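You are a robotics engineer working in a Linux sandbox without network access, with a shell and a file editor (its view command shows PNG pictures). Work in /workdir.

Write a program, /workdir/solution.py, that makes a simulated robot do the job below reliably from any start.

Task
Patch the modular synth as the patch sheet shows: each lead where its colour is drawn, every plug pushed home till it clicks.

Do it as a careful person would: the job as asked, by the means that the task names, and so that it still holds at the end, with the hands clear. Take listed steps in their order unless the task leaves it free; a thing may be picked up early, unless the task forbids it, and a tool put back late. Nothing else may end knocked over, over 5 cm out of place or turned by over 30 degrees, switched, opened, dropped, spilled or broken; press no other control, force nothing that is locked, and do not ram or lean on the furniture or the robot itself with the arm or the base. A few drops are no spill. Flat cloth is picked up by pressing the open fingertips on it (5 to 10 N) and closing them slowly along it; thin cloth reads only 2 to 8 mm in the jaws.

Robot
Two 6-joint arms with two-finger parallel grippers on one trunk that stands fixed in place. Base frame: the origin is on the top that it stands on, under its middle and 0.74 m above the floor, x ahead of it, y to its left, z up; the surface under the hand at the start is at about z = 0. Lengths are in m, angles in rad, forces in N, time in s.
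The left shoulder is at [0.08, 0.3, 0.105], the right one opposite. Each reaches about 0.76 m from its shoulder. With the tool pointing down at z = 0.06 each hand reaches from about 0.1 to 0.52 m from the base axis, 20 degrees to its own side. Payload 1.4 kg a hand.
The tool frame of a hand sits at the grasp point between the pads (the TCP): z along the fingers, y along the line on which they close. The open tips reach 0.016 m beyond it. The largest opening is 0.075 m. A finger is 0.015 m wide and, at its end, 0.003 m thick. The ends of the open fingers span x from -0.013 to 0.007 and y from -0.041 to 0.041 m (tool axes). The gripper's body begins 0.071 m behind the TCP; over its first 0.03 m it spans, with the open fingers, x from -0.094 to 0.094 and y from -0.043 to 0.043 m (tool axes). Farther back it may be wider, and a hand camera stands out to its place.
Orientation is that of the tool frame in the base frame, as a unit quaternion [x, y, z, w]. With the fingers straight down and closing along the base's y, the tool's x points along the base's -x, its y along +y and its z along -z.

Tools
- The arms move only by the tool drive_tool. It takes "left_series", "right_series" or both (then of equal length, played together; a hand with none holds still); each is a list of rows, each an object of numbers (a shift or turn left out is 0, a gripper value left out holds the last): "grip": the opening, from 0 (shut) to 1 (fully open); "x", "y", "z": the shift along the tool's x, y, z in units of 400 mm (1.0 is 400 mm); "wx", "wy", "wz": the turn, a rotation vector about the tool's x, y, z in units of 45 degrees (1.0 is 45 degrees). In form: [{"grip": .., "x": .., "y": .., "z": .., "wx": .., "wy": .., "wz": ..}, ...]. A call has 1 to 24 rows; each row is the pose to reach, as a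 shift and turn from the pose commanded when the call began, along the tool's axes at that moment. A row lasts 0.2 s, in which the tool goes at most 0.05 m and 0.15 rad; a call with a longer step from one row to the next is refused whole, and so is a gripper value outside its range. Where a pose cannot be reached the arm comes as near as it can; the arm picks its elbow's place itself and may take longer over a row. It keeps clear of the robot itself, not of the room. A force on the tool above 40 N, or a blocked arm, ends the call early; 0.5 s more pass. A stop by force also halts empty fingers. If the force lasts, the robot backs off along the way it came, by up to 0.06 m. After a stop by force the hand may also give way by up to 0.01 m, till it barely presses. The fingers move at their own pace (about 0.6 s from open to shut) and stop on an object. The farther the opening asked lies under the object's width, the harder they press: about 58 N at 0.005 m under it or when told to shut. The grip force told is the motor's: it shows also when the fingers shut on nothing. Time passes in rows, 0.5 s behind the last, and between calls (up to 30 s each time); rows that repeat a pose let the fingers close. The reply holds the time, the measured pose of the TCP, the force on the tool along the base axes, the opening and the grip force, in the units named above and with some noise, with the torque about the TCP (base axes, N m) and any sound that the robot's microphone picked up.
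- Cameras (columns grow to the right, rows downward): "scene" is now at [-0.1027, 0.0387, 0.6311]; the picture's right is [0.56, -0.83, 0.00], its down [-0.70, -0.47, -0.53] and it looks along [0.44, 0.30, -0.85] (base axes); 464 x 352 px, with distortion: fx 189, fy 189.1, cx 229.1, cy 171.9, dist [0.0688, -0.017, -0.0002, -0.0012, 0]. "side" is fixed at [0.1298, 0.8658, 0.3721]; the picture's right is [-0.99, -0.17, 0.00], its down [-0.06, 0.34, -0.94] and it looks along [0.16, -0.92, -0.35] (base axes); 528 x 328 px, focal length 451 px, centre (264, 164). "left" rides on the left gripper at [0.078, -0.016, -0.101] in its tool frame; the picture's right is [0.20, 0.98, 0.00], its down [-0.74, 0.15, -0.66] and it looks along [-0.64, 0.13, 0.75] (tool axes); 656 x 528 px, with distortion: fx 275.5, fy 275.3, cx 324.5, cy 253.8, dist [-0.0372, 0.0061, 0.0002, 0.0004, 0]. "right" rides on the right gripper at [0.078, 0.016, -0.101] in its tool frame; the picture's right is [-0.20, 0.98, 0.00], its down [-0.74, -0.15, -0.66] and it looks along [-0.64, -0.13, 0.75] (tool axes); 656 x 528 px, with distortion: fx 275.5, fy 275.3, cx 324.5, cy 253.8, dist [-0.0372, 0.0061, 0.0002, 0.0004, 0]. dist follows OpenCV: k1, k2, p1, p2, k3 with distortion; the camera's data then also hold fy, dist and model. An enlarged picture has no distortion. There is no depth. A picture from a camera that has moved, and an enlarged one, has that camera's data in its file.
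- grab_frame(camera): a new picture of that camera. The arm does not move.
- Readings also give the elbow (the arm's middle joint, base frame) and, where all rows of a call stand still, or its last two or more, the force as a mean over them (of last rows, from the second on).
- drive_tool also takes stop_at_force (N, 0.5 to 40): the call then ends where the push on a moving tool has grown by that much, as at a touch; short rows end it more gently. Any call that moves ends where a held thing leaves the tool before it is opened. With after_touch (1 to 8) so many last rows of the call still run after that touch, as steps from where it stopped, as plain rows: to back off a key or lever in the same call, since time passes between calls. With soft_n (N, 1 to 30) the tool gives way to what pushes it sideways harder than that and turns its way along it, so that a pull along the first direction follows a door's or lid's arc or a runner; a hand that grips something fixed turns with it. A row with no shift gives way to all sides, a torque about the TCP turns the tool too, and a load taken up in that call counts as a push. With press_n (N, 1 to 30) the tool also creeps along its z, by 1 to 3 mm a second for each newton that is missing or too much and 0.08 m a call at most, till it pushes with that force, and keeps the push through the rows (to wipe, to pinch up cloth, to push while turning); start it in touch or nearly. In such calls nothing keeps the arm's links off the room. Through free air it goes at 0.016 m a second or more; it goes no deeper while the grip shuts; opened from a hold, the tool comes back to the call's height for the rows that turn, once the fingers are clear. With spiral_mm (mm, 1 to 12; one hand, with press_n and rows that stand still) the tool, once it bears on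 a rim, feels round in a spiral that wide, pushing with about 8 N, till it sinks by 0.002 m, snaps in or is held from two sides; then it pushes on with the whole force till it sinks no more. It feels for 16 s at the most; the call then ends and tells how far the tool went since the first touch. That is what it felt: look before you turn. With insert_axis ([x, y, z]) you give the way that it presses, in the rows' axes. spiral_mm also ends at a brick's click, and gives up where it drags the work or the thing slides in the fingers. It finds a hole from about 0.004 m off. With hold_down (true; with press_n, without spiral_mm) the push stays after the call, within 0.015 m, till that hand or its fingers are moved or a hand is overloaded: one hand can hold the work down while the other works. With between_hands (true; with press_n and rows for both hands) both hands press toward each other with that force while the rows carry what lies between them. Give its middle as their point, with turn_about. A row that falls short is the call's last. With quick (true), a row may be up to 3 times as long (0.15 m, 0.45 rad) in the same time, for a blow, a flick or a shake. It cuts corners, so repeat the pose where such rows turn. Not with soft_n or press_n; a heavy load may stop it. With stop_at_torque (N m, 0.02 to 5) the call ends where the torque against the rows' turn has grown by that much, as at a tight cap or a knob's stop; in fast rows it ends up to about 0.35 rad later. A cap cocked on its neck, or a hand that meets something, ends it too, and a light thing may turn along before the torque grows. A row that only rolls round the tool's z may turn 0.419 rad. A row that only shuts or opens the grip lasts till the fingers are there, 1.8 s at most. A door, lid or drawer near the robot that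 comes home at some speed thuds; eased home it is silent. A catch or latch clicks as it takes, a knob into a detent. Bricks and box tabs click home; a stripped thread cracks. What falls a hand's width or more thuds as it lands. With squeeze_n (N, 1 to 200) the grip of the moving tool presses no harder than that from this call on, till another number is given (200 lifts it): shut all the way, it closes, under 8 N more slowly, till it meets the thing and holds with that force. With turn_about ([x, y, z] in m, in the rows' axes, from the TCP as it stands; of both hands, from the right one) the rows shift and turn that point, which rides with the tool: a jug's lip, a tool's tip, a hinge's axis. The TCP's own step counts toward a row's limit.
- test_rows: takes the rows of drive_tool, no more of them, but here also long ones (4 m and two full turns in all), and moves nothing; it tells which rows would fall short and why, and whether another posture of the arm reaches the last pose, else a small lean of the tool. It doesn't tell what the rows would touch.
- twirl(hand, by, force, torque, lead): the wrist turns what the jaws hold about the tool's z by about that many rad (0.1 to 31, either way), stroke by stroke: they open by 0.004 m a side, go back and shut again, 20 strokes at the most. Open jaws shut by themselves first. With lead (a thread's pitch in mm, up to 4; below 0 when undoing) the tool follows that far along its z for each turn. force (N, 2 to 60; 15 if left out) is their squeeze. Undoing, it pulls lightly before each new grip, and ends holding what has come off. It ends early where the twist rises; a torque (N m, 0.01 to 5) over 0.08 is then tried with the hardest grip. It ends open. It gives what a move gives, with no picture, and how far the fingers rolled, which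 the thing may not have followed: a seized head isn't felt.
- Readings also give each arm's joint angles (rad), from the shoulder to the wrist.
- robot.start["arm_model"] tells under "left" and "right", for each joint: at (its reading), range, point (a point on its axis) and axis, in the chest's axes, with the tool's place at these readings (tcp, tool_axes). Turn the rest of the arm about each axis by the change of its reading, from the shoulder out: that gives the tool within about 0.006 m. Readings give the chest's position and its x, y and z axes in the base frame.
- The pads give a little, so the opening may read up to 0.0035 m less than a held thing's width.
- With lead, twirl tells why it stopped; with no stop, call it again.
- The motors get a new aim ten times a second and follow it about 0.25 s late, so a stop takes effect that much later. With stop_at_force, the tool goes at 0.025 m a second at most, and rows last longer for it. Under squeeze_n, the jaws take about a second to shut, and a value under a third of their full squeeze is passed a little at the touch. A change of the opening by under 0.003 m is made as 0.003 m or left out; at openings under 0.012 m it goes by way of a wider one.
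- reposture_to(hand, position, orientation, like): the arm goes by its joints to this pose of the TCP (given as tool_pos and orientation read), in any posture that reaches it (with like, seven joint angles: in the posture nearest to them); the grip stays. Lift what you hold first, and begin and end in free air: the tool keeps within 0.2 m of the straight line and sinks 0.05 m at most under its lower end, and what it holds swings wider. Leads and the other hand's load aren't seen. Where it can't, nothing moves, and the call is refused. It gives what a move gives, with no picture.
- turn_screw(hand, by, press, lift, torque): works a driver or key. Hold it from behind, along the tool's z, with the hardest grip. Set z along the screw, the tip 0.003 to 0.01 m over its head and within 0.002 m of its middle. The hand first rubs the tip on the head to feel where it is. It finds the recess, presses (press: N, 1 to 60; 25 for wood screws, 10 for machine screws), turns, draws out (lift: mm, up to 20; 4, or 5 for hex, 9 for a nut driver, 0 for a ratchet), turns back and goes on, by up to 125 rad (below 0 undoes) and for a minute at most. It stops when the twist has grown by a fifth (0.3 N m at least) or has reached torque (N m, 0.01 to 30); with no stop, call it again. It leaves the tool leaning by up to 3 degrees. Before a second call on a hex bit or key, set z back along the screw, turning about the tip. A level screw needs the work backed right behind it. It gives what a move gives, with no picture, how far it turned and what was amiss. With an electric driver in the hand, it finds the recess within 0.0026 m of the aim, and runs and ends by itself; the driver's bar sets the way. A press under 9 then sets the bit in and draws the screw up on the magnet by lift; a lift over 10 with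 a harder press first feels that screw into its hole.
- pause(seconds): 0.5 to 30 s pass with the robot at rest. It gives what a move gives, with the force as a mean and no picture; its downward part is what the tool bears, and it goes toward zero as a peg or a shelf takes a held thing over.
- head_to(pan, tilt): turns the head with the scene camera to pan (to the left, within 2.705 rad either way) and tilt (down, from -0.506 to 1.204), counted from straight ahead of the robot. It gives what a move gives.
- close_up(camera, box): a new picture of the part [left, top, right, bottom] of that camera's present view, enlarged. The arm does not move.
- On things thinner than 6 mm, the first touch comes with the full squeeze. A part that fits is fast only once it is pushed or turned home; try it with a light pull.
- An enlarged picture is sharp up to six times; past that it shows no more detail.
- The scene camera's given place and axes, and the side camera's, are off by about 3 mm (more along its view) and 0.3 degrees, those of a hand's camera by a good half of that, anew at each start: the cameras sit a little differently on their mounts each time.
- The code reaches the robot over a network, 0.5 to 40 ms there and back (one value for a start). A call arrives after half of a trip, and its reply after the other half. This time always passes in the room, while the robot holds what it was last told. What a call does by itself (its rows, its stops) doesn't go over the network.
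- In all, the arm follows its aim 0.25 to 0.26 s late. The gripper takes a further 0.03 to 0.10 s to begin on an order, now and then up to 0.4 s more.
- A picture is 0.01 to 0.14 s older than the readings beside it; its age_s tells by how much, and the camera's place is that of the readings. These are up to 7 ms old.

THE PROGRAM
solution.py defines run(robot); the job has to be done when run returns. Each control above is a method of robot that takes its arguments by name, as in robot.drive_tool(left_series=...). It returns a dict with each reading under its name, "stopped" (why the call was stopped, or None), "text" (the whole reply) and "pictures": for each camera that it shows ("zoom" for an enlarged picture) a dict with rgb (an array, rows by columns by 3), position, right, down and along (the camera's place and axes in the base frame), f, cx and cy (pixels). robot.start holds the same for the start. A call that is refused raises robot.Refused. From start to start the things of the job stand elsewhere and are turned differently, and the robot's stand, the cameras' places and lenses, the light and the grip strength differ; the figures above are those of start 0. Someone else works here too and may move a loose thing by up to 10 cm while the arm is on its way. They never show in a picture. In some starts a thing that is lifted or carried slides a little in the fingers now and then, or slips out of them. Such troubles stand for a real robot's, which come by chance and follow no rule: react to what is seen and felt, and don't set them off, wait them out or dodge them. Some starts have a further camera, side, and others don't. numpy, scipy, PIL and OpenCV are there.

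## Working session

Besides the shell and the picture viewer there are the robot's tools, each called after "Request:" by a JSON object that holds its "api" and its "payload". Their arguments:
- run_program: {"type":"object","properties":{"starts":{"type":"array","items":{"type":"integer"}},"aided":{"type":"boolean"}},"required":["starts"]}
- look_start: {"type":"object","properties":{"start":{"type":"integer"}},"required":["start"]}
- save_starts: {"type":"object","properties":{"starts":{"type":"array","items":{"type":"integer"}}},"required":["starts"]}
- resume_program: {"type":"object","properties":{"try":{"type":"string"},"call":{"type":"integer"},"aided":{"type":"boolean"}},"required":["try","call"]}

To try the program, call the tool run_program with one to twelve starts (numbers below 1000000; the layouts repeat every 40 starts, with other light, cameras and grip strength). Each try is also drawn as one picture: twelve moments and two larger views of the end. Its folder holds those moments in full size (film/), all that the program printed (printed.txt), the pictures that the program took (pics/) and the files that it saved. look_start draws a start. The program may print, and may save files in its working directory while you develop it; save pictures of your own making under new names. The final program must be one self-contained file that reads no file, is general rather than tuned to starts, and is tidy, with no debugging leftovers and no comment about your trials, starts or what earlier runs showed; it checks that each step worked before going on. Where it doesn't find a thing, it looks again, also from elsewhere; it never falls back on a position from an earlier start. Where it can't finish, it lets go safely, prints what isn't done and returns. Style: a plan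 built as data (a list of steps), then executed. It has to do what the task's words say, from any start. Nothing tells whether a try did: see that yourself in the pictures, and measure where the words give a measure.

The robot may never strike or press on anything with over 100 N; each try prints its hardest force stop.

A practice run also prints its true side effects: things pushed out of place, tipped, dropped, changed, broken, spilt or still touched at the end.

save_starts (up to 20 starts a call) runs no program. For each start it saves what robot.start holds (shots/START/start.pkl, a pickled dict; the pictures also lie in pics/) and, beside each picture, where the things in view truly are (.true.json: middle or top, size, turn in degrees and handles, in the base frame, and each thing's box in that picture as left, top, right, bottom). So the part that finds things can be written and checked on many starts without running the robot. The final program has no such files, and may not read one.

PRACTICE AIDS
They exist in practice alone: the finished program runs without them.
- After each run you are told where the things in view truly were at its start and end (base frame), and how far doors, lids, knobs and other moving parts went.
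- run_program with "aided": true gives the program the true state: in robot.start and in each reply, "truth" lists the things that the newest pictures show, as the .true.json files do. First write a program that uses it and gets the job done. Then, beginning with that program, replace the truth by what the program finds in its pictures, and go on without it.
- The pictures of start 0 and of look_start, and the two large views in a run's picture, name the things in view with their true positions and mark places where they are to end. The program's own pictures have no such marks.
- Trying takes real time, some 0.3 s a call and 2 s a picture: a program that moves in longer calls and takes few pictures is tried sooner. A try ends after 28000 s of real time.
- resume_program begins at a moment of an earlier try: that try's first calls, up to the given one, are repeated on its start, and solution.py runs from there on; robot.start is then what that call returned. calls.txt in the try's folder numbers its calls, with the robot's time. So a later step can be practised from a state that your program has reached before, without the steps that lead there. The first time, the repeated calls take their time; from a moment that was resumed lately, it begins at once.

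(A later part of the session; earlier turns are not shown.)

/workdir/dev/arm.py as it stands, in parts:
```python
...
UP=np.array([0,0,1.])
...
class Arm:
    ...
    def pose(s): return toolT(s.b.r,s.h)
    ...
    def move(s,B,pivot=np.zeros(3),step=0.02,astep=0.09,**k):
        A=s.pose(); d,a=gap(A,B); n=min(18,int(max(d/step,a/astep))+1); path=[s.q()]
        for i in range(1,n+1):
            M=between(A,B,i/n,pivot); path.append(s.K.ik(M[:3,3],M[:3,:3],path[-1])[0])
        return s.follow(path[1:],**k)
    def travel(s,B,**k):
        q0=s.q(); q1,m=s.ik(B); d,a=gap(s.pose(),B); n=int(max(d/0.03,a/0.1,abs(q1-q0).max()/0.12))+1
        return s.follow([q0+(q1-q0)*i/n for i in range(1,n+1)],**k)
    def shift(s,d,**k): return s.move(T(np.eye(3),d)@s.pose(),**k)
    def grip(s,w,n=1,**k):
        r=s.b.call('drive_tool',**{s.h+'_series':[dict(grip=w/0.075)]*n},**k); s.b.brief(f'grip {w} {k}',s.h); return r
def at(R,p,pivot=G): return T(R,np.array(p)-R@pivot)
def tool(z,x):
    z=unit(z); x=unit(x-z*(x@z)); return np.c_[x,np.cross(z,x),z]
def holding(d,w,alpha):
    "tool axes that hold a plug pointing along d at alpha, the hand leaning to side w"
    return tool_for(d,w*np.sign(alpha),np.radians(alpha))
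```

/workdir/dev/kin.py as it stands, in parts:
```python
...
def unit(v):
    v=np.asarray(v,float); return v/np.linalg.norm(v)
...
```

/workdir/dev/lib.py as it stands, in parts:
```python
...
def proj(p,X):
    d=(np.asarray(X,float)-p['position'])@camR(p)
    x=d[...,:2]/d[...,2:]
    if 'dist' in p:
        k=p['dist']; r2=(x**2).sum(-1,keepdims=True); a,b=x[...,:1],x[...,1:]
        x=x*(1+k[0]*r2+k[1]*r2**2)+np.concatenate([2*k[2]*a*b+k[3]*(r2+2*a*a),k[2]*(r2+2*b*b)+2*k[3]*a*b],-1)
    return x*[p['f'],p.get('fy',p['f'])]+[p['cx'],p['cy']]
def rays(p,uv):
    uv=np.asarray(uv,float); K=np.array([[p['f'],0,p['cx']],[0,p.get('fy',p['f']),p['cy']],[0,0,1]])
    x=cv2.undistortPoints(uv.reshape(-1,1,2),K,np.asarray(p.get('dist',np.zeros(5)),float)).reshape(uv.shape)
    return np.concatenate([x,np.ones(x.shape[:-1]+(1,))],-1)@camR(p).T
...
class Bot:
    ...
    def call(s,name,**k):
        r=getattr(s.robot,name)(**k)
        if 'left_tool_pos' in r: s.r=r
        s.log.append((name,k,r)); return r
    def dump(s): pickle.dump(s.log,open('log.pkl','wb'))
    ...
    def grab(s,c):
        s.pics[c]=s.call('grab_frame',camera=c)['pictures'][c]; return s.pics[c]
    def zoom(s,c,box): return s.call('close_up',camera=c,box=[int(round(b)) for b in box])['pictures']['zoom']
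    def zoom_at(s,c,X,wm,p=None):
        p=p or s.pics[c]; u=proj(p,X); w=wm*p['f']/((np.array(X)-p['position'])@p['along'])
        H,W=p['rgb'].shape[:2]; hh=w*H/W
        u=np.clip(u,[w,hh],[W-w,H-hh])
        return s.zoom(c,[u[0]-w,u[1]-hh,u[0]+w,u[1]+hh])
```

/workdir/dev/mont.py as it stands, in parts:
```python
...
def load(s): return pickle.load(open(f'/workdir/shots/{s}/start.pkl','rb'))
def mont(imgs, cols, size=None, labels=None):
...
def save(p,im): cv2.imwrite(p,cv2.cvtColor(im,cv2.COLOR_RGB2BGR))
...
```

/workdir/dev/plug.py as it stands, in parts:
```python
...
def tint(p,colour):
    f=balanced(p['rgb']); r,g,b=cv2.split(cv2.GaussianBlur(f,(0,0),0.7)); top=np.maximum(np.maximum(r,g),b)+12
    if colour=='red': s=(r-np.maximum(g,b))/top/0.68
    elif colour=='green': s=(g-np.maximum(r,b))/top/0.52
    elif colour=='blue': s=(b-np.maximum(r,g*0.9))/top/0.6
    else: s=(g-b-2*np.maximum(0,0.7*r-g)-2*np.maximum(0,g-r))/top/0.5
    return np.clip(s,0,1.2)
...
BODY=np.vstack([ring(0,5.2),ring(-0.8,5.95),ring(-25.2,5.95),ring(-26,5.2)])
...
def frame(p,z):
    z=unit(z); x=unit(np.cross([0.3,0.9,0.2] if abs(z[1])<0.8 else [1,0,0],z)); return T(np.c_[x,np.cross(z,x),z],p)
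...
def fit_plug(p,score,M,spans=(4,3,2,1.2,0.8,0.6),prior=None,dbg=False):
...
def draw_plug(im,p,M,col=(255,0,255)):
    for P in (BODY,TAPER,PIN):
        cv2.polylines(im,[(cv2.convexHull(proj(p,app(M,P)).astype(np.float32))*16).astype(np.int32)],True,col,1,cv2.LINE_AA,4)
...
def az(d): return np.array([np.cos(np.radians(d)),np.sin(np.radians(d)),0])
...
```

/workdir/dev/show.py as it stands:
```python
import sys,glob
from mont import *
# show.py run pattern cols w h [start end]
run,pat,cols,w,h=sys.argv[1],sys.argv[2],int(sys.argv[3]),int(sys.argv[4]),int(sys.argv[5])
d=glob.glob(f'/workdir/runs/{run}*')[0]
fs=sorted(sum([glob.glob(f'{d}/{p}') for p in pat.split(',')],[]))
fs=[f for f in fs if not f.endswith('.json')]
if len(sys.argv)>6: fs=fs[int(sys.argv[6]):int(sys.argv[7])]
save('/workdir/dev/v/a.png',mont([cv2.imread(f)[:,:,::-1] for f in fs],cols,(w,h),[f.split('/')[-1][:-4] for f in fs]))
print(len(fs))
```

```bash
cd /workdir; cat runs/007_start0/calls.txt | cut -c1-160; cut -c1-260 runs/007_start0/printed.txt; ls runs/007_start0 runs/007_start0/pics; cat dev/k4.py; python3 -c "
import json;d=json.load(open('shots/0/pics/000_scene.true.json'));print(json.dumps(d)[:2500])"
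```

```text
1 1.6 s drive_tool
2 4.7 s drive_tool
3 6.8 s drive_tool
4 7.8 s drive_tool
5 8.9 s drive_tool
6 9.0 s grab_frame
7 9.0 s close_up
8 10.4 s drive_tool
9 11.7 s drive_tool
10 11.7 s grab_frame
11 11.7 s close_up
12 15.0 s drive_tool
13 15.0 s grab_frame
14 15.0 s close_up
15 16.7 s drive_tool
16 16.7 s grab_frame
17 16.7 s close_up
18 19.1 s drive_tool
19 21.2 s drive_tool
20 21.2 s grab_frame
21 21.2 s close_up
22 21.2 s close_up
1  t 1.6 [0.3493 0.2898 0.1452] z [ 0.012 -0.016 -1.   ] F [2.19, 0.26, 1.11] w 0.075 0.0 q [0.023, 0.227, 0.0, 1.491, 1.412, 1.555, 0.023] 
2  t 4.7 [0.3114 0.2848 0.0857] z [-0.042  0.009 -0.999] F [2.1, 0.17, 1.01] w 0.075 0.1 q [0.22, 0.03, 0.0, 1.957, 1.199, 1.569, -1.176] 
3  t 6.8 [0.3254 0.2903 0.0655] z [ 0.104 -0.593 -0.798] F [0.33, -0.41, 1.28] w 0.0306 0.0 q [-0.209, -0.01, 0.0, 2.103, 1.075, 0.927, -1.665] 
4  t 7.8 [0.3218 0.2896 0.0369] z [ 0.082 -0.61  -0.788] F [0.24, -0.67, 0.97] w 0.0306 0.1 q [-0.22, 0.047, 0.0, 2.171, 0.99, 0.911, -1.672] 
5  t 8.9 [0.3267 0.2904 0.0351] z [ 0.101 -0.606 -0.789] F [-0.07, -0.15, 1.21] w 0.0306 0.1 q [-0.22, 0.047, 0.0, 2.178, 0.958, 0.909, -1.67] 
[0.3241 0.2812 0.0006] 1.0 [ 0.1536 -0.9881 -0.0028]
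8  t 10.4 [0.3228 0.2888 0.016 ] z [ 0.092 -0.61  -0.787] F [-0.33, 0.28, 0.93] w 0.0306 0.1 q [-0.218, 0.08, 0.0, 2.229, 0.887, 0.908, -1.653] 
9  t 11.7 [0.3242 0.2882 0.0142] z [ 0.097 -0.608 -0.788] F [-0.68, 4.92, 8.76] w 0.0306 0.1 q [-0.215, 0.086, 0.0, 2.231, 0.871, 0.908, -1.637] 
12  t 15.0 [0.3203 0.287  0.0138] z [ 0.089 -0.614 -0.784] F [-1.87, 4.24, 10.9] w 0.0104 23.5 q [-0.215, 0.086, 0.0, 2.234, 0.88, 0.904, -1.62] 
15  t 16.7 [0.3191 0.2866 0.0407] z [ 0.081 -0.616 -0.784] F [-0.01, 0.37, -1.54] w 0.0104 23.6 q [-0.215, 0.038, 0.0, 2.164, 1.004, 0.904, -1.62] 
18  t 19.1 [0.2621 0.1978 0.0781] z [ 0.03  -0.021 -0.999] F [-1.51, 1.35, -1.06] w 0.0104 23.5 q [0.52, -0.031, 0.0, 2.039, 1.096, 1.567, -0.284] 
19  t 21.2 [0.2586 0.1922 0.0679] z [-0.201  0.543 -0.815] F [-2.5, 3.2, -0.6] w 0.0104 23.4 q [0.752, 0.494, 0.0, 1.712, 1.503, 1.834, -0.339] ['left hand out of reach, approached as far as the arm can: row 8 (row 8: joint 4 at its end (1 is at the shoulder);
runs/007_start0:
calls.txt
film
film.png
log.pkl
pics
printed.txt
solution.py

runs/007_start0/pics:
000_left.json
000_left.png
000_right.json
000_right.png
000_scene.json
000_scene.png
000_side.json
000_side.png
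007_left.json
007_left.png
008_zoom.json
008_zoom.png
011_left.json
011_left.png
012_zoom.json
012_zoom.png
015_left.json
015_left.png
016_zoom.json
016_zoom.png
018_left.json
018_left.png
019_zoom.json
019_zoom.png
023_left.json
023_left.png
024_zoom.json
024_zoom.png
025_zoom.json
025_zoom.png
from arm import *
from mont import load
st=load(0); b=Bot(type('R',(),dict(start=st))); L=Arm(b,st); R=Arm(b,st,'right')
for M in ([0.30,0.08,0.14],[0.31,0.07,0.14],[0.32,0.07,0.15]):
    M=np.array(M); print(M)
    for a1 in (-90,-100,-110,-120):
      for lean in (30,45):
        d=az(a1); o=np.cross(UP,d); c,s_=np.cos(np.radians(lean)),np.sin(np.radians(lean)); w=UP*c-o*s_
        print('  ',a1,lean,[round(L.ik(at(holding(d,w,a),M-d*0.017))[1],2) for a in (-50,-65,60,90,120)],'R',round(R.ik(at(tool(-d,-np.cross(w,d)),M+d*0.008))[1],2),np.cross(w,d).round(2))
{"time_s": 0.0, "things": [{"name": "yellow synth lead", "centre": [0.24, 0.356, 0.004], "corners": [[0.241, 0.274, 0.006], [0.266, 0.42, 0.005], [0.242, 0.426, 0.007], [0.205, 0.28, 0.005]], "top_z": 0.007, "box": [207, 150, 228, 172]}, {"name": "yellow patch plug", "centre": [0.201, 0.257, 0.006], "size": [0.012, 0.012, 0.05], "yaw": -11.0, "tilt": 90, "foot_top_z": [-0.001, 0.012], "box": [221, 172, 230, 180]}, {"name": "yellow patch plug", "centre": [0.237, 0.252, 0.006], "size": [0.012, 0.012, 0.05], "yaw": -9.0, "tilt": 90, "foot_top_z": [-0.001, 0.012], "box": [228, 166, 237, 174]}, {"name": "red synth lead", "centre": [0.263, -0.039, 0.009], "corners": [[0.268, -0.108, 0.019], [0.294, -0.098, 0.016], [0.263, 0.045, 0.006], [0.226, 0.034, 0.006]], "top_z": 0.02, "box": [282, 192, 330, 214]}, {"name": "red patch plug", "centre": [0.219, 0.056, 0.006], "size": [0.012, 0.012, 0.05], "yaw": -7.0, "tilt": 90, "foot_top_z":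 [0.0, 0.012], "box": [268, 197, 282, 202]}, {"name": "red patch plug", "centre": [0.256, 0.067, 0.006], "size": [0.012, 0.012, 0.05], "yaw": -173.0, "tilt": 90, "foot_top_z": [0.0, 0.012], "box": [270, 188, 284, 193]}, {"name": "blue synth lead", "centre": [0.252, 0.047, 0.003], "corners": [[0.256, -0.018, 0.002], [0.283, 0.124, 0.006], [0.245, 0.13, 0.006], [0.227, -0.015, 0.002]], "top_z": 0.006, "box": [261, 177, 299, 209]}, {"name": "blue patch plug", "centre": [0.249, 0.153, 0.006], "size": [0.012, 0.012, 0.05], "yaw": 6.0, "tilt": 90, "foot_top_z": [0.0, 0.012], "box": [250, 176, 262, 185]}, {"name": "blue patch plug", "centre": [0.287, 0.147, 0.006], "size": [0.012, 0.012, 0.05], "yaw": 69.0, "tilt": 90, "foot_top_z": [0.0, 0.012], "box": [257, 170, 267, 178]}, {"name": "green synth lead", "centre": [0.288, 0.379, 0.003], "corners": [[0.283, 0.297, 0.006], [0.321, 0.302, 0.006], [0.292, 0.445, 0.002], [0.259, 0.439, 0.002]], "top_z": 0.006, "box": [208, 143, 233, 157]}, {"name": "green patch plug", "centre": [0.287, 0.274, 0.006], "size": [0.012, 0.012, 0.05], "yaw": -172.0, "tilt": 90, "foot_top_z": [0.0, 0.012], "box": [228, 156, 240, 162]}, {"name": "green patch plug", "centre": [0.325, 0.279, 0.006], "size": [0.012, 0.012, 0.05], "yaw": 15.0, "tilt": 90, "foot_top_z": [0.0, 0.012], "box": [232, 150, 244, 154]}, {"name": "sequencer knob", "centre": [0.446, 0.255, 0.103], "handles": [[0.445, 0.255, 0.104]], "moves": "turns", "axis": [0.71, 0.01, -0.71], "pivot": [0.451, 0.255, 0.098], "now": 141.3, "shut_open": [0.0, 270.0]}, 
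```

View /workdir/start0/pics/000_side.png

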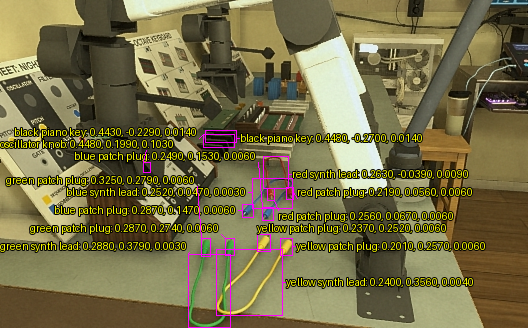

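```bash
cd /workdir; cat > solution.py <<'E'
import sys; sys.path.insert(0,'/workdir/dev')
from arm import *
from mont import load
def run(robot):
    b=Bot(robot); st=load(0); L=Arm(b,st); R=Arm(b,st,'right')
    L.grip(0,squeeze_n=200)
    L.shift([0,0,0.08])
    M=np.array([0.31,0.07,0.14]); d=az(-117); w=unit(UP-np.cross(UP,d))
    L.travel(at(holding(d,w,-51),M-d*0.017))
    b.call('head_to',pan=0.1,tilt=0.9)
    R.grip(0.02)
    R.travel(at(tool(-d,-np.cross(w,d)),M+d*0.12+UP*0.02))
    for s in (0.06,0.035):
        R.move(at(tool(-d,-np.cross(w,d)),M+d*s))
        b.grab('right'); b.zoom_at('right',M,0.04); b.grab('left'); b.zoom('left',[250,135,400,256]); b.grab('side'); b.zoom_at('side',M,0.1); b.grab('scene'); b.zoom_at('scene',M,0.12)
    b.dump()
E
```

```text
(no output)
```

Request:
{"api": "resume_program", "payload": {"try": "runs/007_start0", "call": 17}}

```text
start 0: the program ran to its end; ended at 32 s after 24 calls; force stops 0; side effects: modular green lead b is still touched; picture: runs/019_start0/film.png
truly, at the start (base frame, m): yellow synth lead middle [0.24, 0.356, 0.004]; yellow patch plug middle [0.201, 0.257, 0.006], turned -11.0 degrees; yellow patch plug middle [0.237, 0.252, 0.006], turned -9.0 degrees; red synth lead middle [0.263, -0.039, 0.009]; red patch plug middle [0.219, 0.056, 0.006], turned -7.0 degrees; red patch plug middle [0.256, 0.067, 0.006], turned -173.0 degrees; blue synth lead middle [0.252, 0.047, 0.003]; blue patch plug middle [0.249, 0.153, 0.006], turned 6.0 degrees; blue patch plug middle [0.287, 0.147, 0.006], turned 69.0 degrees; green synth lead middle [0.288, 0.379, 0.003]; green patch plug middle [0.287, 0.274, 0.006], turned -172.0 degrees; green patch plug middle [0.325, 0.279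, 0.006], turned 15.0 degrees; sequencer knob middle [0.446, 0.255, 0.103], turned to 141.3 degrees (shut 0.0, open 270.0); oscillator knob middle [0.448, 0.199, 0.103], turned to 0.0 degrees (shut 0.0, open 270.0); black piano key middle [0.448, -0.27, 0.014], turned -89.0 degrees; black piano key middle [0.443, -0.229, 0.014], turned -90.0 degrees
truly, at the end (base frame, m): yellow synth lead middle [0.318, 0.226, 0.016]; yellow patch plug middle [0.219, 0.265, 0.006], turned -100.0 degrees; yellow patch plug middle [0.22, 0.239, 0.006], turned -106.0 degrees; red synth lead middle [0.263, -0.039, 0.009]; red patch plug middle [0.219, 0.056, 0.006], turned -7.0 degrees; red patch plug middle [0.256, 0.067, 0.006], turned -173.0 degrees; blue synth lead middle [0.252, 0.047, 0.003]; blue patch plug middle [0.249, 0.153, 0.006], turned 6.0 degrees; blue patch plug middle [0.287, 0.147, 0.006], turned 69.0 degrees; green synth lead middle [0.349, 0.177, 0.068]; green patch plug middle [0.236, 0.21, 0.006], turned 83.0 degrees; green patch plug middle [0.306, 0.079, 0.15], turned 152.0 degrees; wobbler knob middle [0.45, 0.087, 0.103], turned to 135.0 degrees (shut 0.0, open 270.0); output knob middle [0.451, 0.031, 0.103], turned to 0.0 degrees (shut 0.0, open 270.0); filter knob middle [0.449, 0.143, 0.103], turned to 270.0 degrees (shut 0.0, open 270.0); white piano key middle [0.306, -0.111, 0.008], turned -90.0 degrees
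truly, parts that move: sequencer knob turns from 0 (shut) to 270 (open) degrees: 141.3 at the start, 141.3 to 141.3 on the way, 141.3 at the end; oscillator knob turns from 0 (shut) to 270 (open) degrees: 0 at the start, 0 to 0 on the way, 0 at the end; wobbler knob turns from 0 (shut) to 270 (open) degrees: 135 at the start, 135 to 135 on the way, 135 at the end; filter knob turns from 0 (shut) to 270 (open) degrees: 270 at the start, 270 to 270 on the way, 270 at the end; output knob turns from 0 (shut) to 270 (open) degrees: 0 at the start, 0 to 0 on the way, 0 at the end
1 grip 0 {'squeeze_n': 200} t 18.0 [0.3192 0.2864 0.0409] z [ 0.081 -0.616 -0.784] F [-0.02, 0.54, -1.83] w 0.0101 53.7 q [-0.215, 0.038, 0.0, 2.164, 1.004, 0.904, -1.618] 
   err [ 0.5 -0.5  7.5] u [ -3. -13. -19.  20.  -1.  -2.] 2  t 19.7 [0.3197 0.2859 0.1284] z [ 0.084 -0.615 -0.784] F [0.3, -0.7, -0.5] w 0.0101 53.8 q [-0.213, -0.035, 0.0, 1.881, 1.356, 0.904, -1.616] 
   err [-4.2 -0.9  4.3] u [  8.  -1.  21. -49. -14.  13.] 3  t 22.6 [0.3096 0.093  0.1518] z [ 0.19  -0.818 -0.543] F [1.8, 0.5, 0.3] w 0.0101 53.7 q [0.463, -0.456, 0.0, 2.375, 0.445, 0.867, -1.587] 
5 grip 0.02 {} t 25.0 [ 0.3991 -0.2927  0.1225] z [-0.01  0.02 -1.  ] F [0.11, -0.01, -0.24] w 0.0198 0.0 q [0.01, 0.447, 0.0, 1.288, 1.415, 1.552, 0.016] 
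   err [-1.2 -0.3  3.1] u [  8. -13.  13. -26. -14.  13.] 6  t 29.5 [ 0.2501 -0.0486  0.1645] z [0.451 0.892 0.002] F [0.6, 0.6, 0.4] w 0.0198 0.0 q [0.557, -0.555, 0.0, 2.929, -0.805, 1.026, 0.787] 
   err [-2.7 -0.5 -4.5] u [  4.   2. -32. -11.  13. -13.] 7  t 31.0 [0.2759 0.0047 0.1369] z [ 0.451  0.892 -0.006] F [-1.7, -2.2, 1.2] w 0.0198 0.0 q [0.7, -0.11, 0.0, 2.826, -1.138, 1.169, 0.785] 
   err [-1.4 -0.6 -4.2] u [  8.   3. -26.  26.  19. -12.] 16  t 32.2 [0.2885 0.0269 0.1372] z [ 0.45   0.893 -0.008] F [-1.0, -1.2, 0.5] w 0.0198 0.1 q [0.737, -0.016, 0.0, 2.735, -1.141, 1.203, 0.784]
```

```bash
cd /workdir/dev; ls ../runs/019_start0/pics | grep png | tr '\n' ' '; python3 show.py 019 'pics/*.png' 4 480 380 -8 100
```

```text
020_zoom.png 030_right.png 031_zoom.png 032_left.png 033_zoom.png 034_side.png 035_zoom.png 036_scene.png 037_zoom.png 039_right.png 040_zoom.png 041_left.png 042_zoom.png 043_side.png 044_zoom.png 045_scene.png 046_zoom.png 8
```

View /workdir/dev/v/a.png

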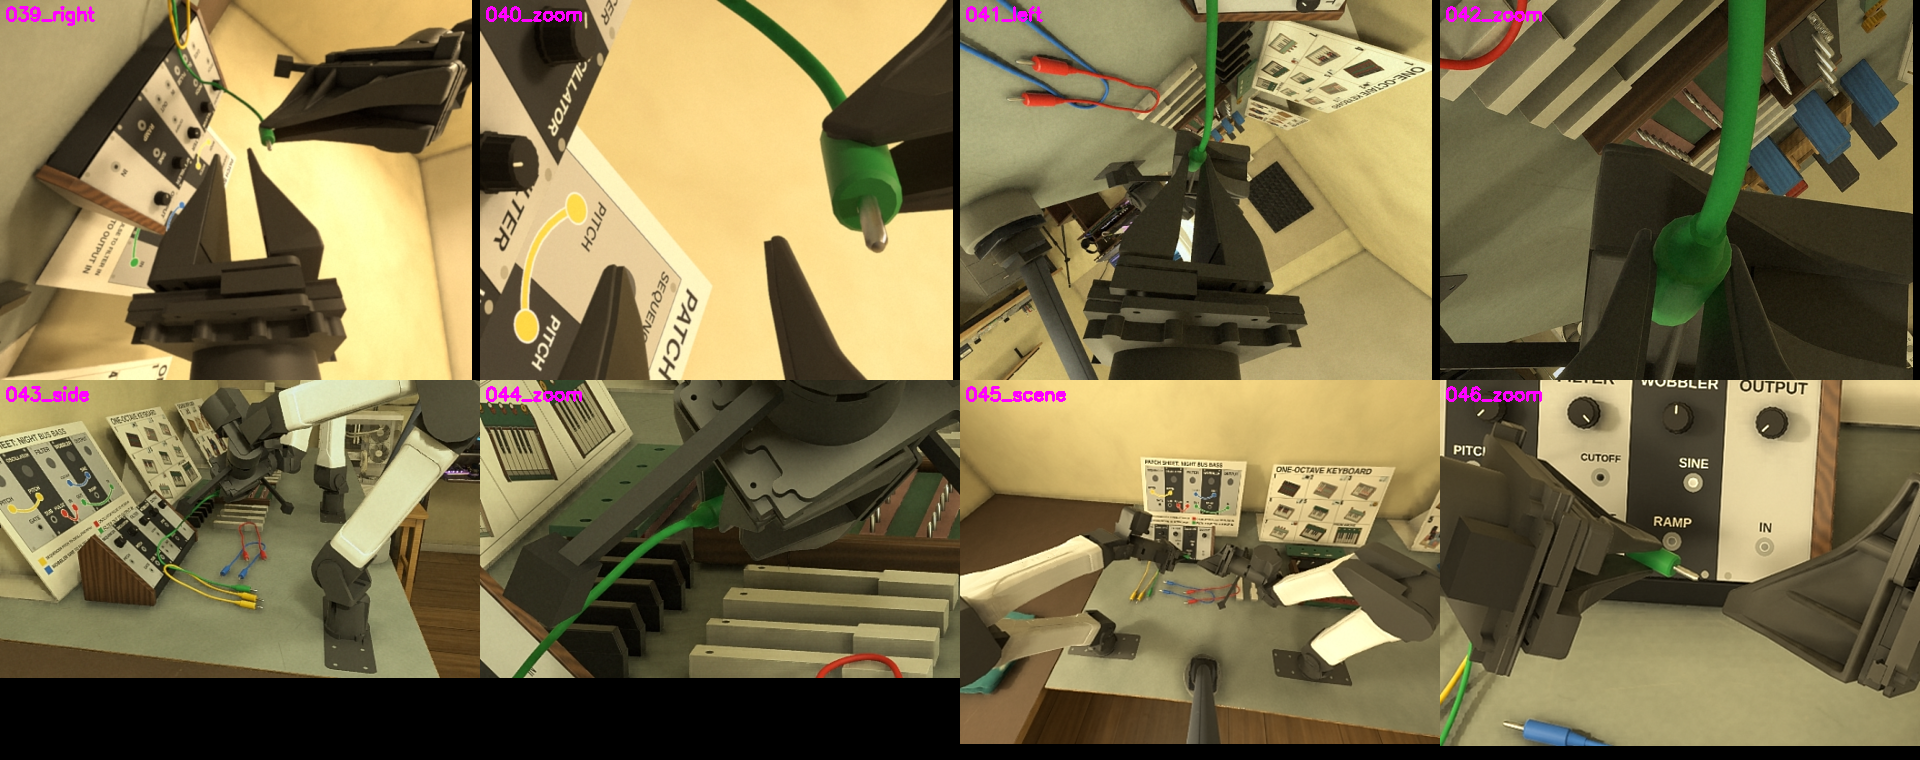

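```bash
cd /workdir/dev; cat > see.py <<'E'
from arm import *
def silhouette(p,M,shape,k=1.0,origin=(0,0),parts=(BODY,)):
    m=np.zeros(shape,np.uint8)
    for P in parts: cv2.fillConvexPoly(m,cv2.convexHull(((proj(p,app(M,P))*k-origin)*16).astype(np.int32)),1,8,4)
    return m
def near_plug(p,colour,M0,reach=0.025,tilt=0.12,depth=0.008,dbg=False):
    "the plug that is expected at about M0"
    sc=tint(p,colour); mid=app(M0,[0,0,-0.013]); ray=mid-p['position']; px=p['f']*MM/(ray@p['along']); k=min(1,1.5/px)
    s=cv2.resize(np.clip(sc/0.6,0,1),None,fx=k,fy=k,interpolation=cv2.INTER_AREA); n=45; s=np.pad(s,n)
    c=proj(p,mid)*k; m=silhouette(p,M0,(2*n+1,2*n+1),k,c-n).astype(np.float32)
    rim=cv2.dilate(m,np.ones((7,7)))-m
    sco=cv2.matchTemplate(s,m/m.sum()-0.6*rim/rim.sum(),cv2.TM_CCORR)
    v,u=np.indices(sco.shape); sco=sco-0.15*((u-c[0])**2+(v-c[1])**2)/(reach/MM*px*k)**2
    j,i=np.unravel_index(sco.argmax(),sco.shape)
    new=p['position']+rays(p,np.array([i,j])/k)*(ray@p['along']); M1=T(np.eye(3),new-mid)@M0
    def prior(M): return np.r_[np.cross(M[:3,2],M0[:3,2])/tilt,(M[:3,3]-M1[:3,3])@unit(ray)/depth]*0.5
    M,g=fit_plug(p,sc,M1,prior=prior)
    print('   near_plug: match',round(sco.max(),2),'fit',round(g,2),'off',((M[:3,3]-M0[:3,3])*1000).round(1),'turn',np.degrees(np.cross(M0[:3,2],M[:3,2])).round(1))
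    return (M,g,M1) if dbg else (M,g)
E
cat > t1.py <<'E'
from see import *; from pics import *; from mont import *
M=np.array([0.31,0.07,0.14]); d=az(-117); ims=[]
for n in ('031','040','037','046'):
    p=pic(19,n); P,g,M1=near_plug(p,'green',frame(M,d),dbg=True); im=p['rgb'].copy(); draw_plug(im,p,M1,(0,255,255)); draw_plug(im,p,P); ims.append(im); print(app(P,[0,0,-0.018]),P[:3,2])
save('v/a.png',mont(ims,4,(480,400)))
E
python3 t1.py
```

```text
   near_plug: match 0.42 fit 0.71 off [-12.9   4.3  22.5] turn [ 0.7 -0.4 -0.2]
[0.3054 0.0903 0.1628] [-0.4565 -0.8896 -0.0135]
   near_plug: match 0.42 fit 0.61 off [-13.5   3.7  21.8] turn [ 0.7 -0.4 -0.1]
[0.3046 0.0897 0.162 ] [-0.4552 -0.8903 -0.0135]
   near_plug: match 0.62 fit 0.51 off [-1.7  1.6  1.3] turn [ 0.1 -0.1 -0.8]
[0.3166 0.0875 0.1414] [-0.4656 -0.885  -0.0024]
   near_plug: match 0.62 fit 0.49 off [-1.9  1.4  1.2] turn [ 1.  -0.5  0.1]
[0.3163 0.0875 0.1416] [-0.4525 -0.8916 -0.0197]
```

View /workdir/dev/v/a.png

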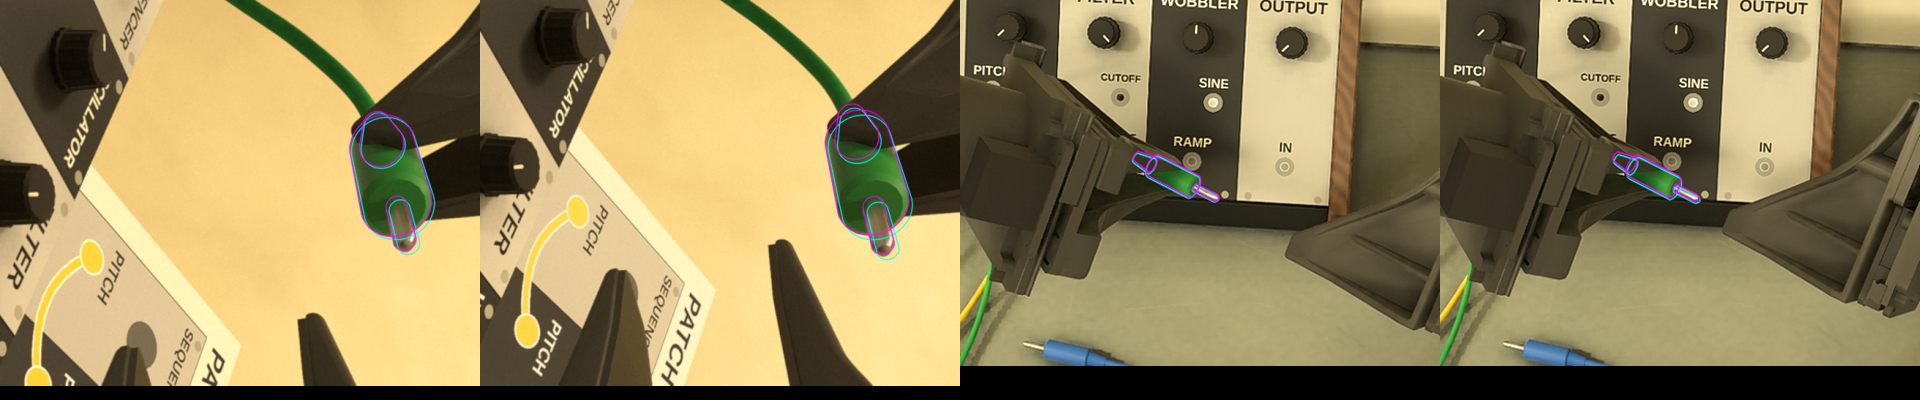

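```bash
cd /workdir; tail -3 runs/019_start0/calls.txt; cat > solution.py <<'E'
import sys; sys.path.insert(0,'/workdir/dev')
from see import *
from mont import load
def run(robot):
    b=Bot(robot); st=load(0); L=Arm(b,st); R=Arm(b,st,'right')
    R.aim=R.q()+np.array([8,3,-26,26,19,-12])*1e-3; R.known[:]=True
    M=np.array([0.31,0.07,0.14]); d=az(-117); w=unit(UP-np.cross(UP,d))
    P=frame(M,d); TIP=np.array([0,0,0.018]); Rr=tool(-d,-np.cross(w,d))
    b.grab('scene'); b.grab('side')
    def look():
        b.grab('right'); z=b.zoom_at('right',P[:3,3],0.045); Q,g=near_plug(z,'green',P,reach=0.035); print('   in right',(app(inv(R.pose()),Q[:3,3])*1000).round(1)); return Q
    for s in (0.022,0.004):
        P=look()
        R.move(at(Rr,P[:3,3]+d*s,TIP),step=0.01,hold=2)
    P=look(); b.zoom_at('scene',M,0.06)
    R.grip(0,n=2); P=look(); b.zoom_at('scene',M,0.06)
    L.grip(0.03,n=2); P=look(); b.zoom_at('scene',M,0.06)
    L.shift(-L.pose()[:3,2]*0.05); P=look(); b.zoom_at('scene',M,0.06)
    b.dump()
E
```

```text
39 32.3 s close_up
40 32.3 s grab_frame
41 32.3 s close_up
```

Request:
{"api": "resume_program", "payload": {"try": "runs/019_start0", "call": 41}}

```text
start 0: the program ran to its end; ended at 39 s after 23 calls; force stops 0; side effects: modular green lead b is still touched; picture: runs/020_start0/film.png
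truly, at the start (base frame, m): yellow synth lead middle [0.24, 0.356, 0.004]; yellow patch plug middle [0.201, 0.257, 0.006], turned -11.0 degrees; yellow patch plug middle [0.237, 0.252, 0.006], turned -9.0 degrees; red synth lead middle [0.263, -0.039, 0.009]; red patch plug middle [0.219, 0.056, 0.006], turned -7.0 degrees; red patch plug middle [0.256, 0.067, 0.006], turned -173.0 degrees; blue synth lead middle [0.252, 0.047, 0.003]; blue patch plug middle [0.249, 0.153, 0.006], turned 6.0 degrees; blue patch plug middle [0.287, 0.147, 0.006], turned 69.0 degrees; green synth lead middle [0.288, 0.379, 0.003]; green patch plug middle [0.287, 0.274, 0.006], turned -172.0 degrees; green patch plug middle [0.325, 0.279, 0.006], turned 15.0 degrees; sequencer knob middle [0.446, 0.255, 0.103], turned to 141.3 degrees (shut 0.0, open 270.0); oscillator knob middle [0.448, 0.199, 0.103], turned to 0.0 degrees (shut 0.0, open 270.0); black piano key middle [0.448, -0.27, 0.014], turned -89.0 degrees; black piano key middle [0.443, -0.229, 0.014], turned -90.0 degrees
truly, at the end (base frame, m): yellow synth lead middle [0.318, 0.225, 0.016]; yellow patch plug middle [0.219, 0.265, 0.006], turned -99.0 degrees; yellow patch plug middle [0.22, 0.239, 0.006], turned -107.0 degrees; red synth lead middle [0.263, -0.039, 0.009]; red patch plug middle [0.219, 0.056, 0.006], turned -7.0 degrees; red patch plug middle [0.256, 0.067, 0.006], turned -173.0 degrees; blue synth lead middle [0.252, 0.047, 0.003]; blue patch plug middle [0.249, 0.153, 0.006], turned 6.0 degrees; blue patch plug middle [0.287, 0.147, 0.006], turned 69.0 degrees; green synth lead middle [0.349, 0.178, 0.068]; green patch plug middle [0.236, 0.21, 0.006], turned 82.0 degrees; green patch plug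 middle [0.306, 0.079, 0.148], turned 151.0 degrees; output knob middle [0.451, 0.031, 0.103], turned to 0.0 degrees (shut 0.0, open 270.0); wobbler knob middle [0.45, 0.087, 0.103], turned to 135.0 degrees (shut 0.0, open 270.0); filter knob middle [0.449, 0.143, 0.103], turned to 270.0 degrees (shut 0.0, open 270.0); oscillator knob middle [0.448, 0.199, 0.103], turned to 0.0 degrees (shut 0.0, open 270.0)
truly, parts that move: sequencer knob turns from 0 (shut) to 270 (open) degrees: 141.3 at the start, 141.3 to 141.3 on the way, 141.3 at the end; oscillator knob turns from 0 (shut) to 270 (open) degrees: 0 at the start, 0 to 0 on the way, 0 at the end; wobbler knob turns from 0 (shut) to 270 (open) degrees: 135 at the start, 135 to 135 on the way, 135 at the end; filter knob turns from 0 (shut) to 270 (open) degrees: 270 at the start, 270 to 270 on the way, 270 at the end; output knob turns from 0 (shut) to 270 (open) degrees: 0 at the start, 0 to 0 on the way, 0 at the end
   near_plug: match 0.51 fit 0.7 off [-13.9   3.6  21.3] turn [ 0.8 -0.4 -0.2]
   in right [-7.5 27.1 44.9]
   err [-0.9  0.2 -7.1] u [  7. -30. -25.  27.  17.  -1.] 5  t 33.9 [0.277  0.0382 0.1542] z [ 0.45   0.893 -0.015] F [0.79, -0.11, -1.88] w 0.0198 0.0 q [0.803, -0.103, 0.0, 2.702, -1.012, 1.269, 0.785] 
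   near_plug: match 0.58 fit 0.54 off [ 0.8 -0.4  0.8] turn [ 0.2 -0.1 -0.4]
   in right [-7.4  4.7 40.1]
   err [-1.8 -0.7 -3.3] u [  6.  11. -27.  19.  13.  -8.] 8  t 35.3 [0.2851 0.0529 0.1588] z [ 0.453  0.892 -0.008] F [-1.07, -1.8, -0.1] w 0.0198 0.0 q [0.82, -0.049, 0.0, 2.637, -1.009, 1.29, 0.785] 
   near_plug: match 0.59 fit 0.51 off [-0.7 -0.3 -1.5] turn [ 0.2 -0.1 -0.1]
   in right [-2.   0.9 22.8]
12 grip 0 {} t 36.5 [0.2849 0.0534 0.1586] z [ 0.45   0.893 -0.008] F [-1.56, -3.5, 0.35] w 0.002 57.5 q [0.822, -0.047, 0.0, 2.637, -1.011, 1.29, 0.785] 
   near_plug: match 0.39 fit 0.4 off [ 0.2  0.4 -0.5] turn [ 0.2 -0.1 -0.2]
   in right [-2.2  0.4 22.9]
16 grip 0.03 {} t 37.6 [0.3096 0.092  0.1516] z [ 0.192 -0.819 -0.54 ] F [1.66, 0.55, 0.87] w 0.0301 0.1 q [0.464, -0.457, 0.0, 2.382, 0.433, 0.866, -1.585] 
   near_plug: match 0.58 fit 0.63 off [ 2.4  0.8 -0.4] turn [-1.5  0.8  0.9]
   in right [-3.8 -0.  24.4]
   err [-1.6 -3.1 -0.7] u [ -8. -13. -19.  20. -14. -13.] 20  t 39.0 [0.2984 0.1299 0.1779] z [ 0.193 -0.829 -0.525] F [0.0, -1.8, -1.8] w 0.0301 0.1 q [0.295, -0.55, 0.0, 2.313, 0.696, 0.742, -1.751] 
   near_plug: match 0.58 fit 0.53 off [0.3 0.5 0.2] turn [ 0.2 -0.1 -0.2]
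   in right [-3.9 -0.1 24.9]
```

```bash
cd /workdir/dev; python3 show.py 020 'pics/*zoom.png' 4 480 380 -8 100
```

```text
8
```

View /workdir/dev/v/a.png

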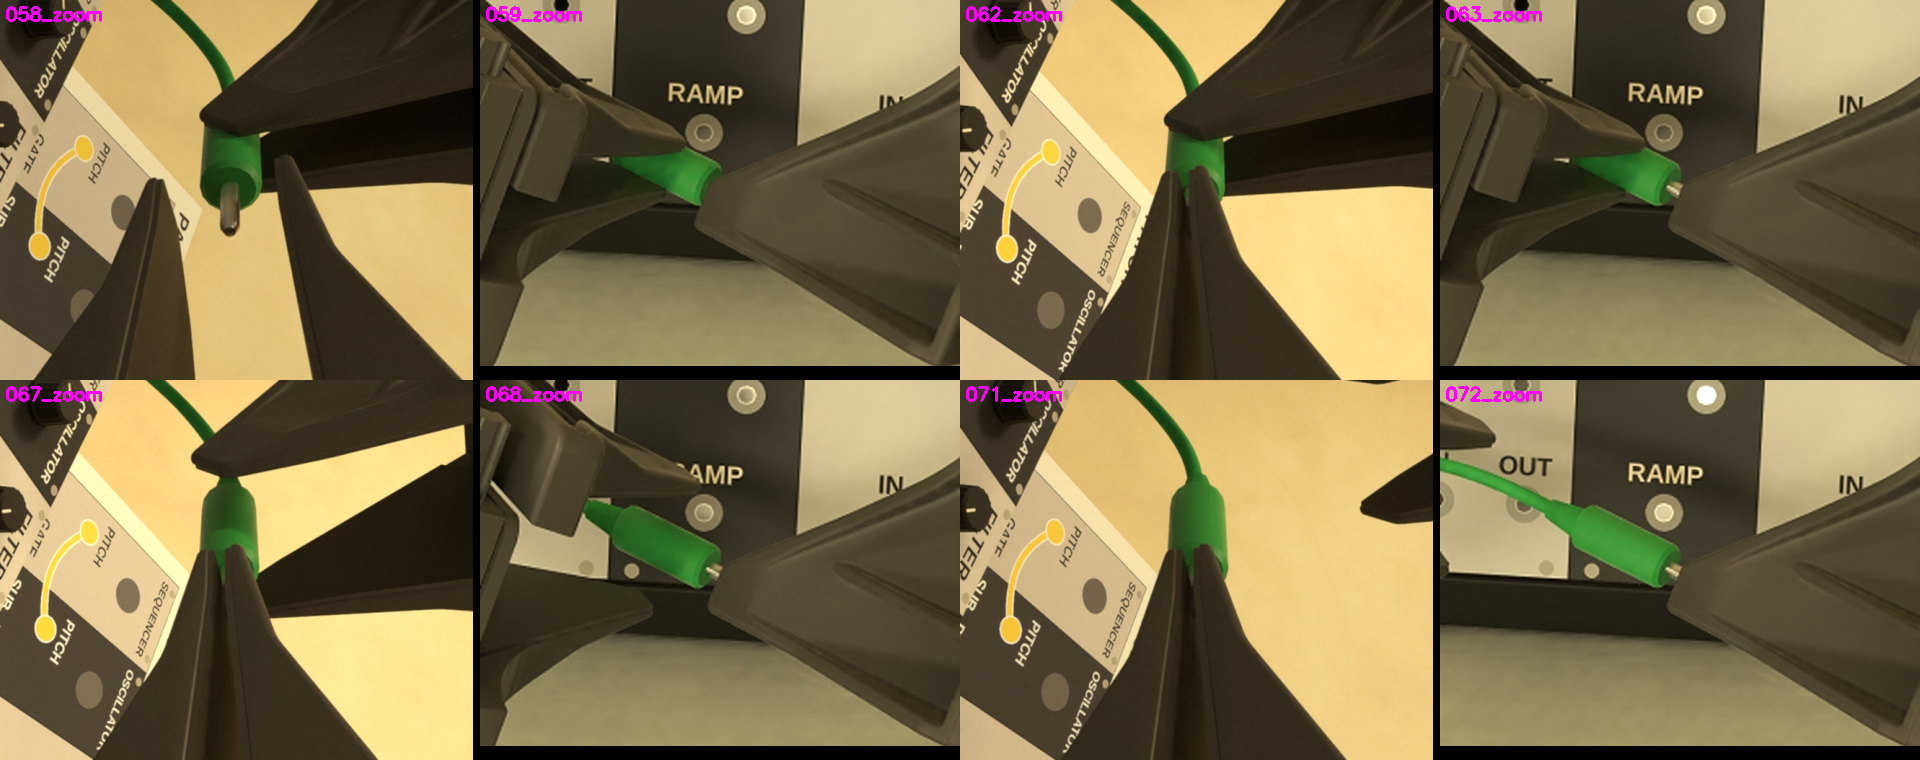

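```bash
cd /workdir; tail -1 runs/020_start0/calls.txt; cat > solution.py <<'E'
import sys; sys.path.insert(0,'/workdir/dev')
from see import *
from mont import load
def run(robot):
    b=Bot(robot); st=load(0); L=Arm(b,st); R=Arm(b,st,'right')
    R.aim=R.q()+np.array([6,11,-27,19,13,-8])*1e-3; R.known[:]=True
    L.aim=L.q()+np.array([-8,-13,-19,20,-14,-13])*1e-3; L.known[:]=True
    b.grab('scene'); b.grab('side')
    M=np.array([0.32,0.08,0.15]); d=az(-78); w=unit(UP-np.cross(UP,d)); TIP=np.array([0,0,0.022])
    L.shift([0,0.02,0.02])
    R.move(at(tool(-d,-np.cross(w,d)),M+[-0.013,0.004,0.012],TIP))
    P=frame(M,d); Rl=tool(d,-UP); S=np.array([0,0,0.027])
    L.travel(at(Rl,M+UP*0.05-d*0.03,S))
    def look():
        b.grab('left'); z=b.zoom_at('left',app(P,[0,0,-0.013]),0.045); Q,g=near_plug(z,'green',P,reach=0.035); print('   in left',(app(inv(L.pose()),Q[:3,3])*1000).round(1),(inv(L.pose())@Q)[:3,2]); b.zoom_at('scene',M,0.1); b.zoom_at('side',M,0.15); return Q
    for s in (0.015,0.0):
        P=look()
        L.move(at(Rl,P[:3,3]+UP*s-d*s,S),step=0.01,hold=2)
    P=look()
    L.grip(0,n=2); P=look()
    R.grip(0.02,n=2); R.shift(d*0.05); P=look()
    b.dump()
E
```

```text
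64 39.1 s close_up
```

Request:
{"api": "resume_program", "payload": {"try": "runs/020_start0", "call": 64}}

```text
start 0: the program ran to its end; ended at 54 s after 30 calls; force stops 0; side effects: modular green lead b is still touched; modular green lead is still touched; picture: runs/021_start0/film.png
truly, at the start (base frame, m): yellow synth lead middle [0.24, 0.356, 0.004]; yellow patch plug middle [0.201, 0.257, 0.006], turned -11.0 degrees; yellow patch plug middle [0.237, 0.252, 0.006], turned -9.0 degrees; red synth lead middle [0.263, -0.039, 0.009]; red patch plug middle [0.219, 0.056, 0.006], turned -7.0 degrees; red patch plug middle [0.256, 0.067, 0.006], turned -173.0 degrees; blue synth lead middle [0.252, 0.047, 0.003]; blue patch plug middle [0.249, 0.153, 0.006], turned 6.0 degrees; blue patch plug middle [0.287, 0.147, 0.006], turned 69.0 degrees; green synth lead middle [0.288, 0.379, 0.003]; green patch plug middle [0.287, 0.274, 0.006], turned -172.0 degrees; green patch plug middle [0.325, 0.279, 0.006], turned 15.0 degrees; sequencer knob middle [0.446, 0.255, 0.103], turned to 141.3 degrees (shut 0.0, open 270.0); oscillator knob middle [0.448, 0.199, 0.103], turned to 0.0 degrees (shut 0.0, open 270.0); black piano key middle [0.448, -0.27, 0.014], turned -89.0 degrees; black piano key middle [0.443, -0.229, 0.014], turned -90.0 degrees
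truly, at the end (base frame, m): yellow synth lead middle [0.314, 0.215, 0.016]; yellow patch plug middle [0.22, 0.264, 0.006], turned -104.0 degrees; yellow patch plug middle [0.218, 0.239, 0.006], turned -114.0 degrees; red synth lead middle [0.263, -0.039, 0.009]; red patch plug middle [0.219, 0.056, 0.006], turned -7.0 degrees; red patch plug middle [0.256, 0.067, 0.006], turned -173.0 degrees; blue synth lead middle [0.252, 0.047, 0.003]; blue patch plug middle [0.249, 0.153, 0.006], turned 6.0 degrees; blue patch plug middle [0.287, 0.147, 0.006], turned 69.0 degrees; green synth lead middle [0.335, 0.177, 0.07]; green patch plug middle [0.231, 0.211, 0.006], turned 75.0 degrees; green patch plug middle [0.312, 0.091, 0.157], turned -169.0 degrees; output knob middle [0.451, 0.031, 0.103], turned to 0.0 degrees (shut 0.0, open 270.0); wobbler knob middle [0.45, 0.087, 0.103], turned to 135.0 degrees (shut 0.0, open 270.0); filter knob middle [0.449, 0.143, 0.103], turned to 270.0 degrees (shut 0.0, open 270.0); oscillator knob middle [0.448, 0.199, 0.103], turned to 0.0 degrees (shut 0.0, open 270.0)
truly, parts that move: sequencer knob turns from 0 (shut) to 270 (open) degrees: 141.3 at the start, 141.3 to 141.3 on the way, 141.3 at the end; oscillator knob turns from 0 (shut) to 270 (open) degrees: 0 at the start, 0 to 0 on the way, 0 at the end; wobbler knob turns from 0 (shut) to 270 (open) degrees: 135 at the start, 135 to 135 on the way, 135 at the end; output knob turns from 0 (shut) to 270 (open) degrees: 0 at the start, 0 to 0 on the way, 0 at the end; filter knob turns from 0 (shut) to 270 (open) degrees: 270 at the start, 270 to 270 on the way, 270 at the end
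   err [ 0.  -0.3  0. ] u [ -9.  14. -23.  25. -13. -10.] 3  t 40.2 [0.2981 0.1494 0.1976] z [ 0.192 -0.831 -0.523] F [-2.1, -0.9, -0.8] w 0.0301 0.1 q [0.188, -0.536, 0.0, 2.211, 0.887, 0.677, -1.89] 
   err [ 1.6 -1.5 -0.6] u [ -4.  15. -29.  27. -26.   8.] 4  t 42.5 [0.3132 0.061  0.1614] z [-0.192  0.981  0.   ] F [-2.6, -0.3, -0.2] w 0.002 57.6 q [0.572, 0.342, 0.0, 2.166, -0.939, 0.379, 0.794] 
   err [ 0.9 -0.3  2.5] u [-10.  15.  26. -51. -14.  33.] 5  t 46.5 [0.309  0.1355 0.2025] z [ 0.206 -0.979 -0.002] F [0.1, -0.4, 1.7] w 0.0301 0.0 q [0.009, -0.442, 0.0, 2.644, -0.623, 0.216, -0.021] 
   near_plug: match 0.81 fit 0.95 off [ 7.  -2.1  0.8] turn [ 0.1  0.  -0.8]
   in left [51.7  5.2 60.2] [-0.0007 -0.0112  0.9999]
   err [0.7 0.2 1.9] u [ 10.   9.  17. -15.  18.   6.] 10  t 48.5 [0.319  0.1191 0.1677] z [ 0.206 -0.979  0.004] F [-0.07, 0.7, 1.31] w 0.0301 0.1 q [0.08, -0.279, 0.0, 2.719, -0.881, 0.29, 0.005] 
   near_plug: match 0.77 fit 0.85 off [ 0.7 -2.4  0.9] turn [ 0.4  0.1 -0.3]
   in left [16.2 -0.5 44.4] [ 0.0112 -0.0168  0.9998]
   err [-0.8  0.5  1.5] u [ 11.  14.  10. -15.  21. -13.] 15  t 50.0 [0.3213 0.1024 0.1531] z [ 0.204 -0.979  0.004] F [-0.04, 0.83, 1.54] w 0.0301 0.1 q [0.152, -0.201, 0.0, 2.742, -0.984, 0.36, 0.003] 
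   near_plug: match 0.73 fit 0.98 off [ 0.1  0.7 -0.1] turn [ 0.6  0.1 -0.3]
   in left [ 1.7  1.  27. ] [ 0.023  -0.0209  0.9995]
20 grip 0 {} t 51.2 [0.3221 0.1019 0.1532] z [ 0.208 -0.978  0.007] F [-0.12, 0.57, 1.61] w 0.0101 58.1 q [0.155, -0.197, 0.0, 2.744, -0.993, 0.365, 0.003] 
   near_plug: match 0.72 fit 0.58 off [-1.1 -0.2 -0.1] turn [ 2.   0.4 -2.1]
   in left [ 1.9 -0.9 26.3] [ 0.0608 -0.0619  0.9962]
25 grip 0.02 {} t 52.4 [0.3128 0.0598 0.162 ] z [-0.203  0.979  0.   ] F [-2.3, -1.19, 0.11] w 0.02 0.1 q [0.571, 0.344, 0.0, 2.162, -0.939, 0.367, 0.796] 
   err [ 3.5 -1.9 -6.8] u [  1. -35.   2.  14. -22.  -5.] 26  t 53.7 [0.3267 0.009  0.1552] z [-0.186  0.983  0.002] F [2.2, 0.7, -0.7] w 0.02 0.1 q [0.431, 0.318, 0.0, 2.238, -0.997, 0.243, 0.812] 
   near_plug: match 0.7 fit 0.61 off [-0.1 -0.2 -0.3] turn [0.7 0.1 0.1]
   in left [ 1.8 -0.8 26.5] [ 0.0728 -0.0609  0.9955]
```

```bash
cd /workdir/dev; python3 show.py 021 'pics/*zoom.png' 6 320 260 -15 100; python3 - <<'E'
import glob,cv2
from mont import *
fs=sorted(glob.glob('/workdir/runs/021_start0/pics/*left.png'))[-5:]
a=cv2.imread('v/a.png')[:,:,::-1]
save('v/a.png',np.vstack([a,mont([cv2.imread(f)[:,:,::-1] for f in (fs[0],fs[2],fs[4])],3,(640,520))]))
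E
```

```text
15
```

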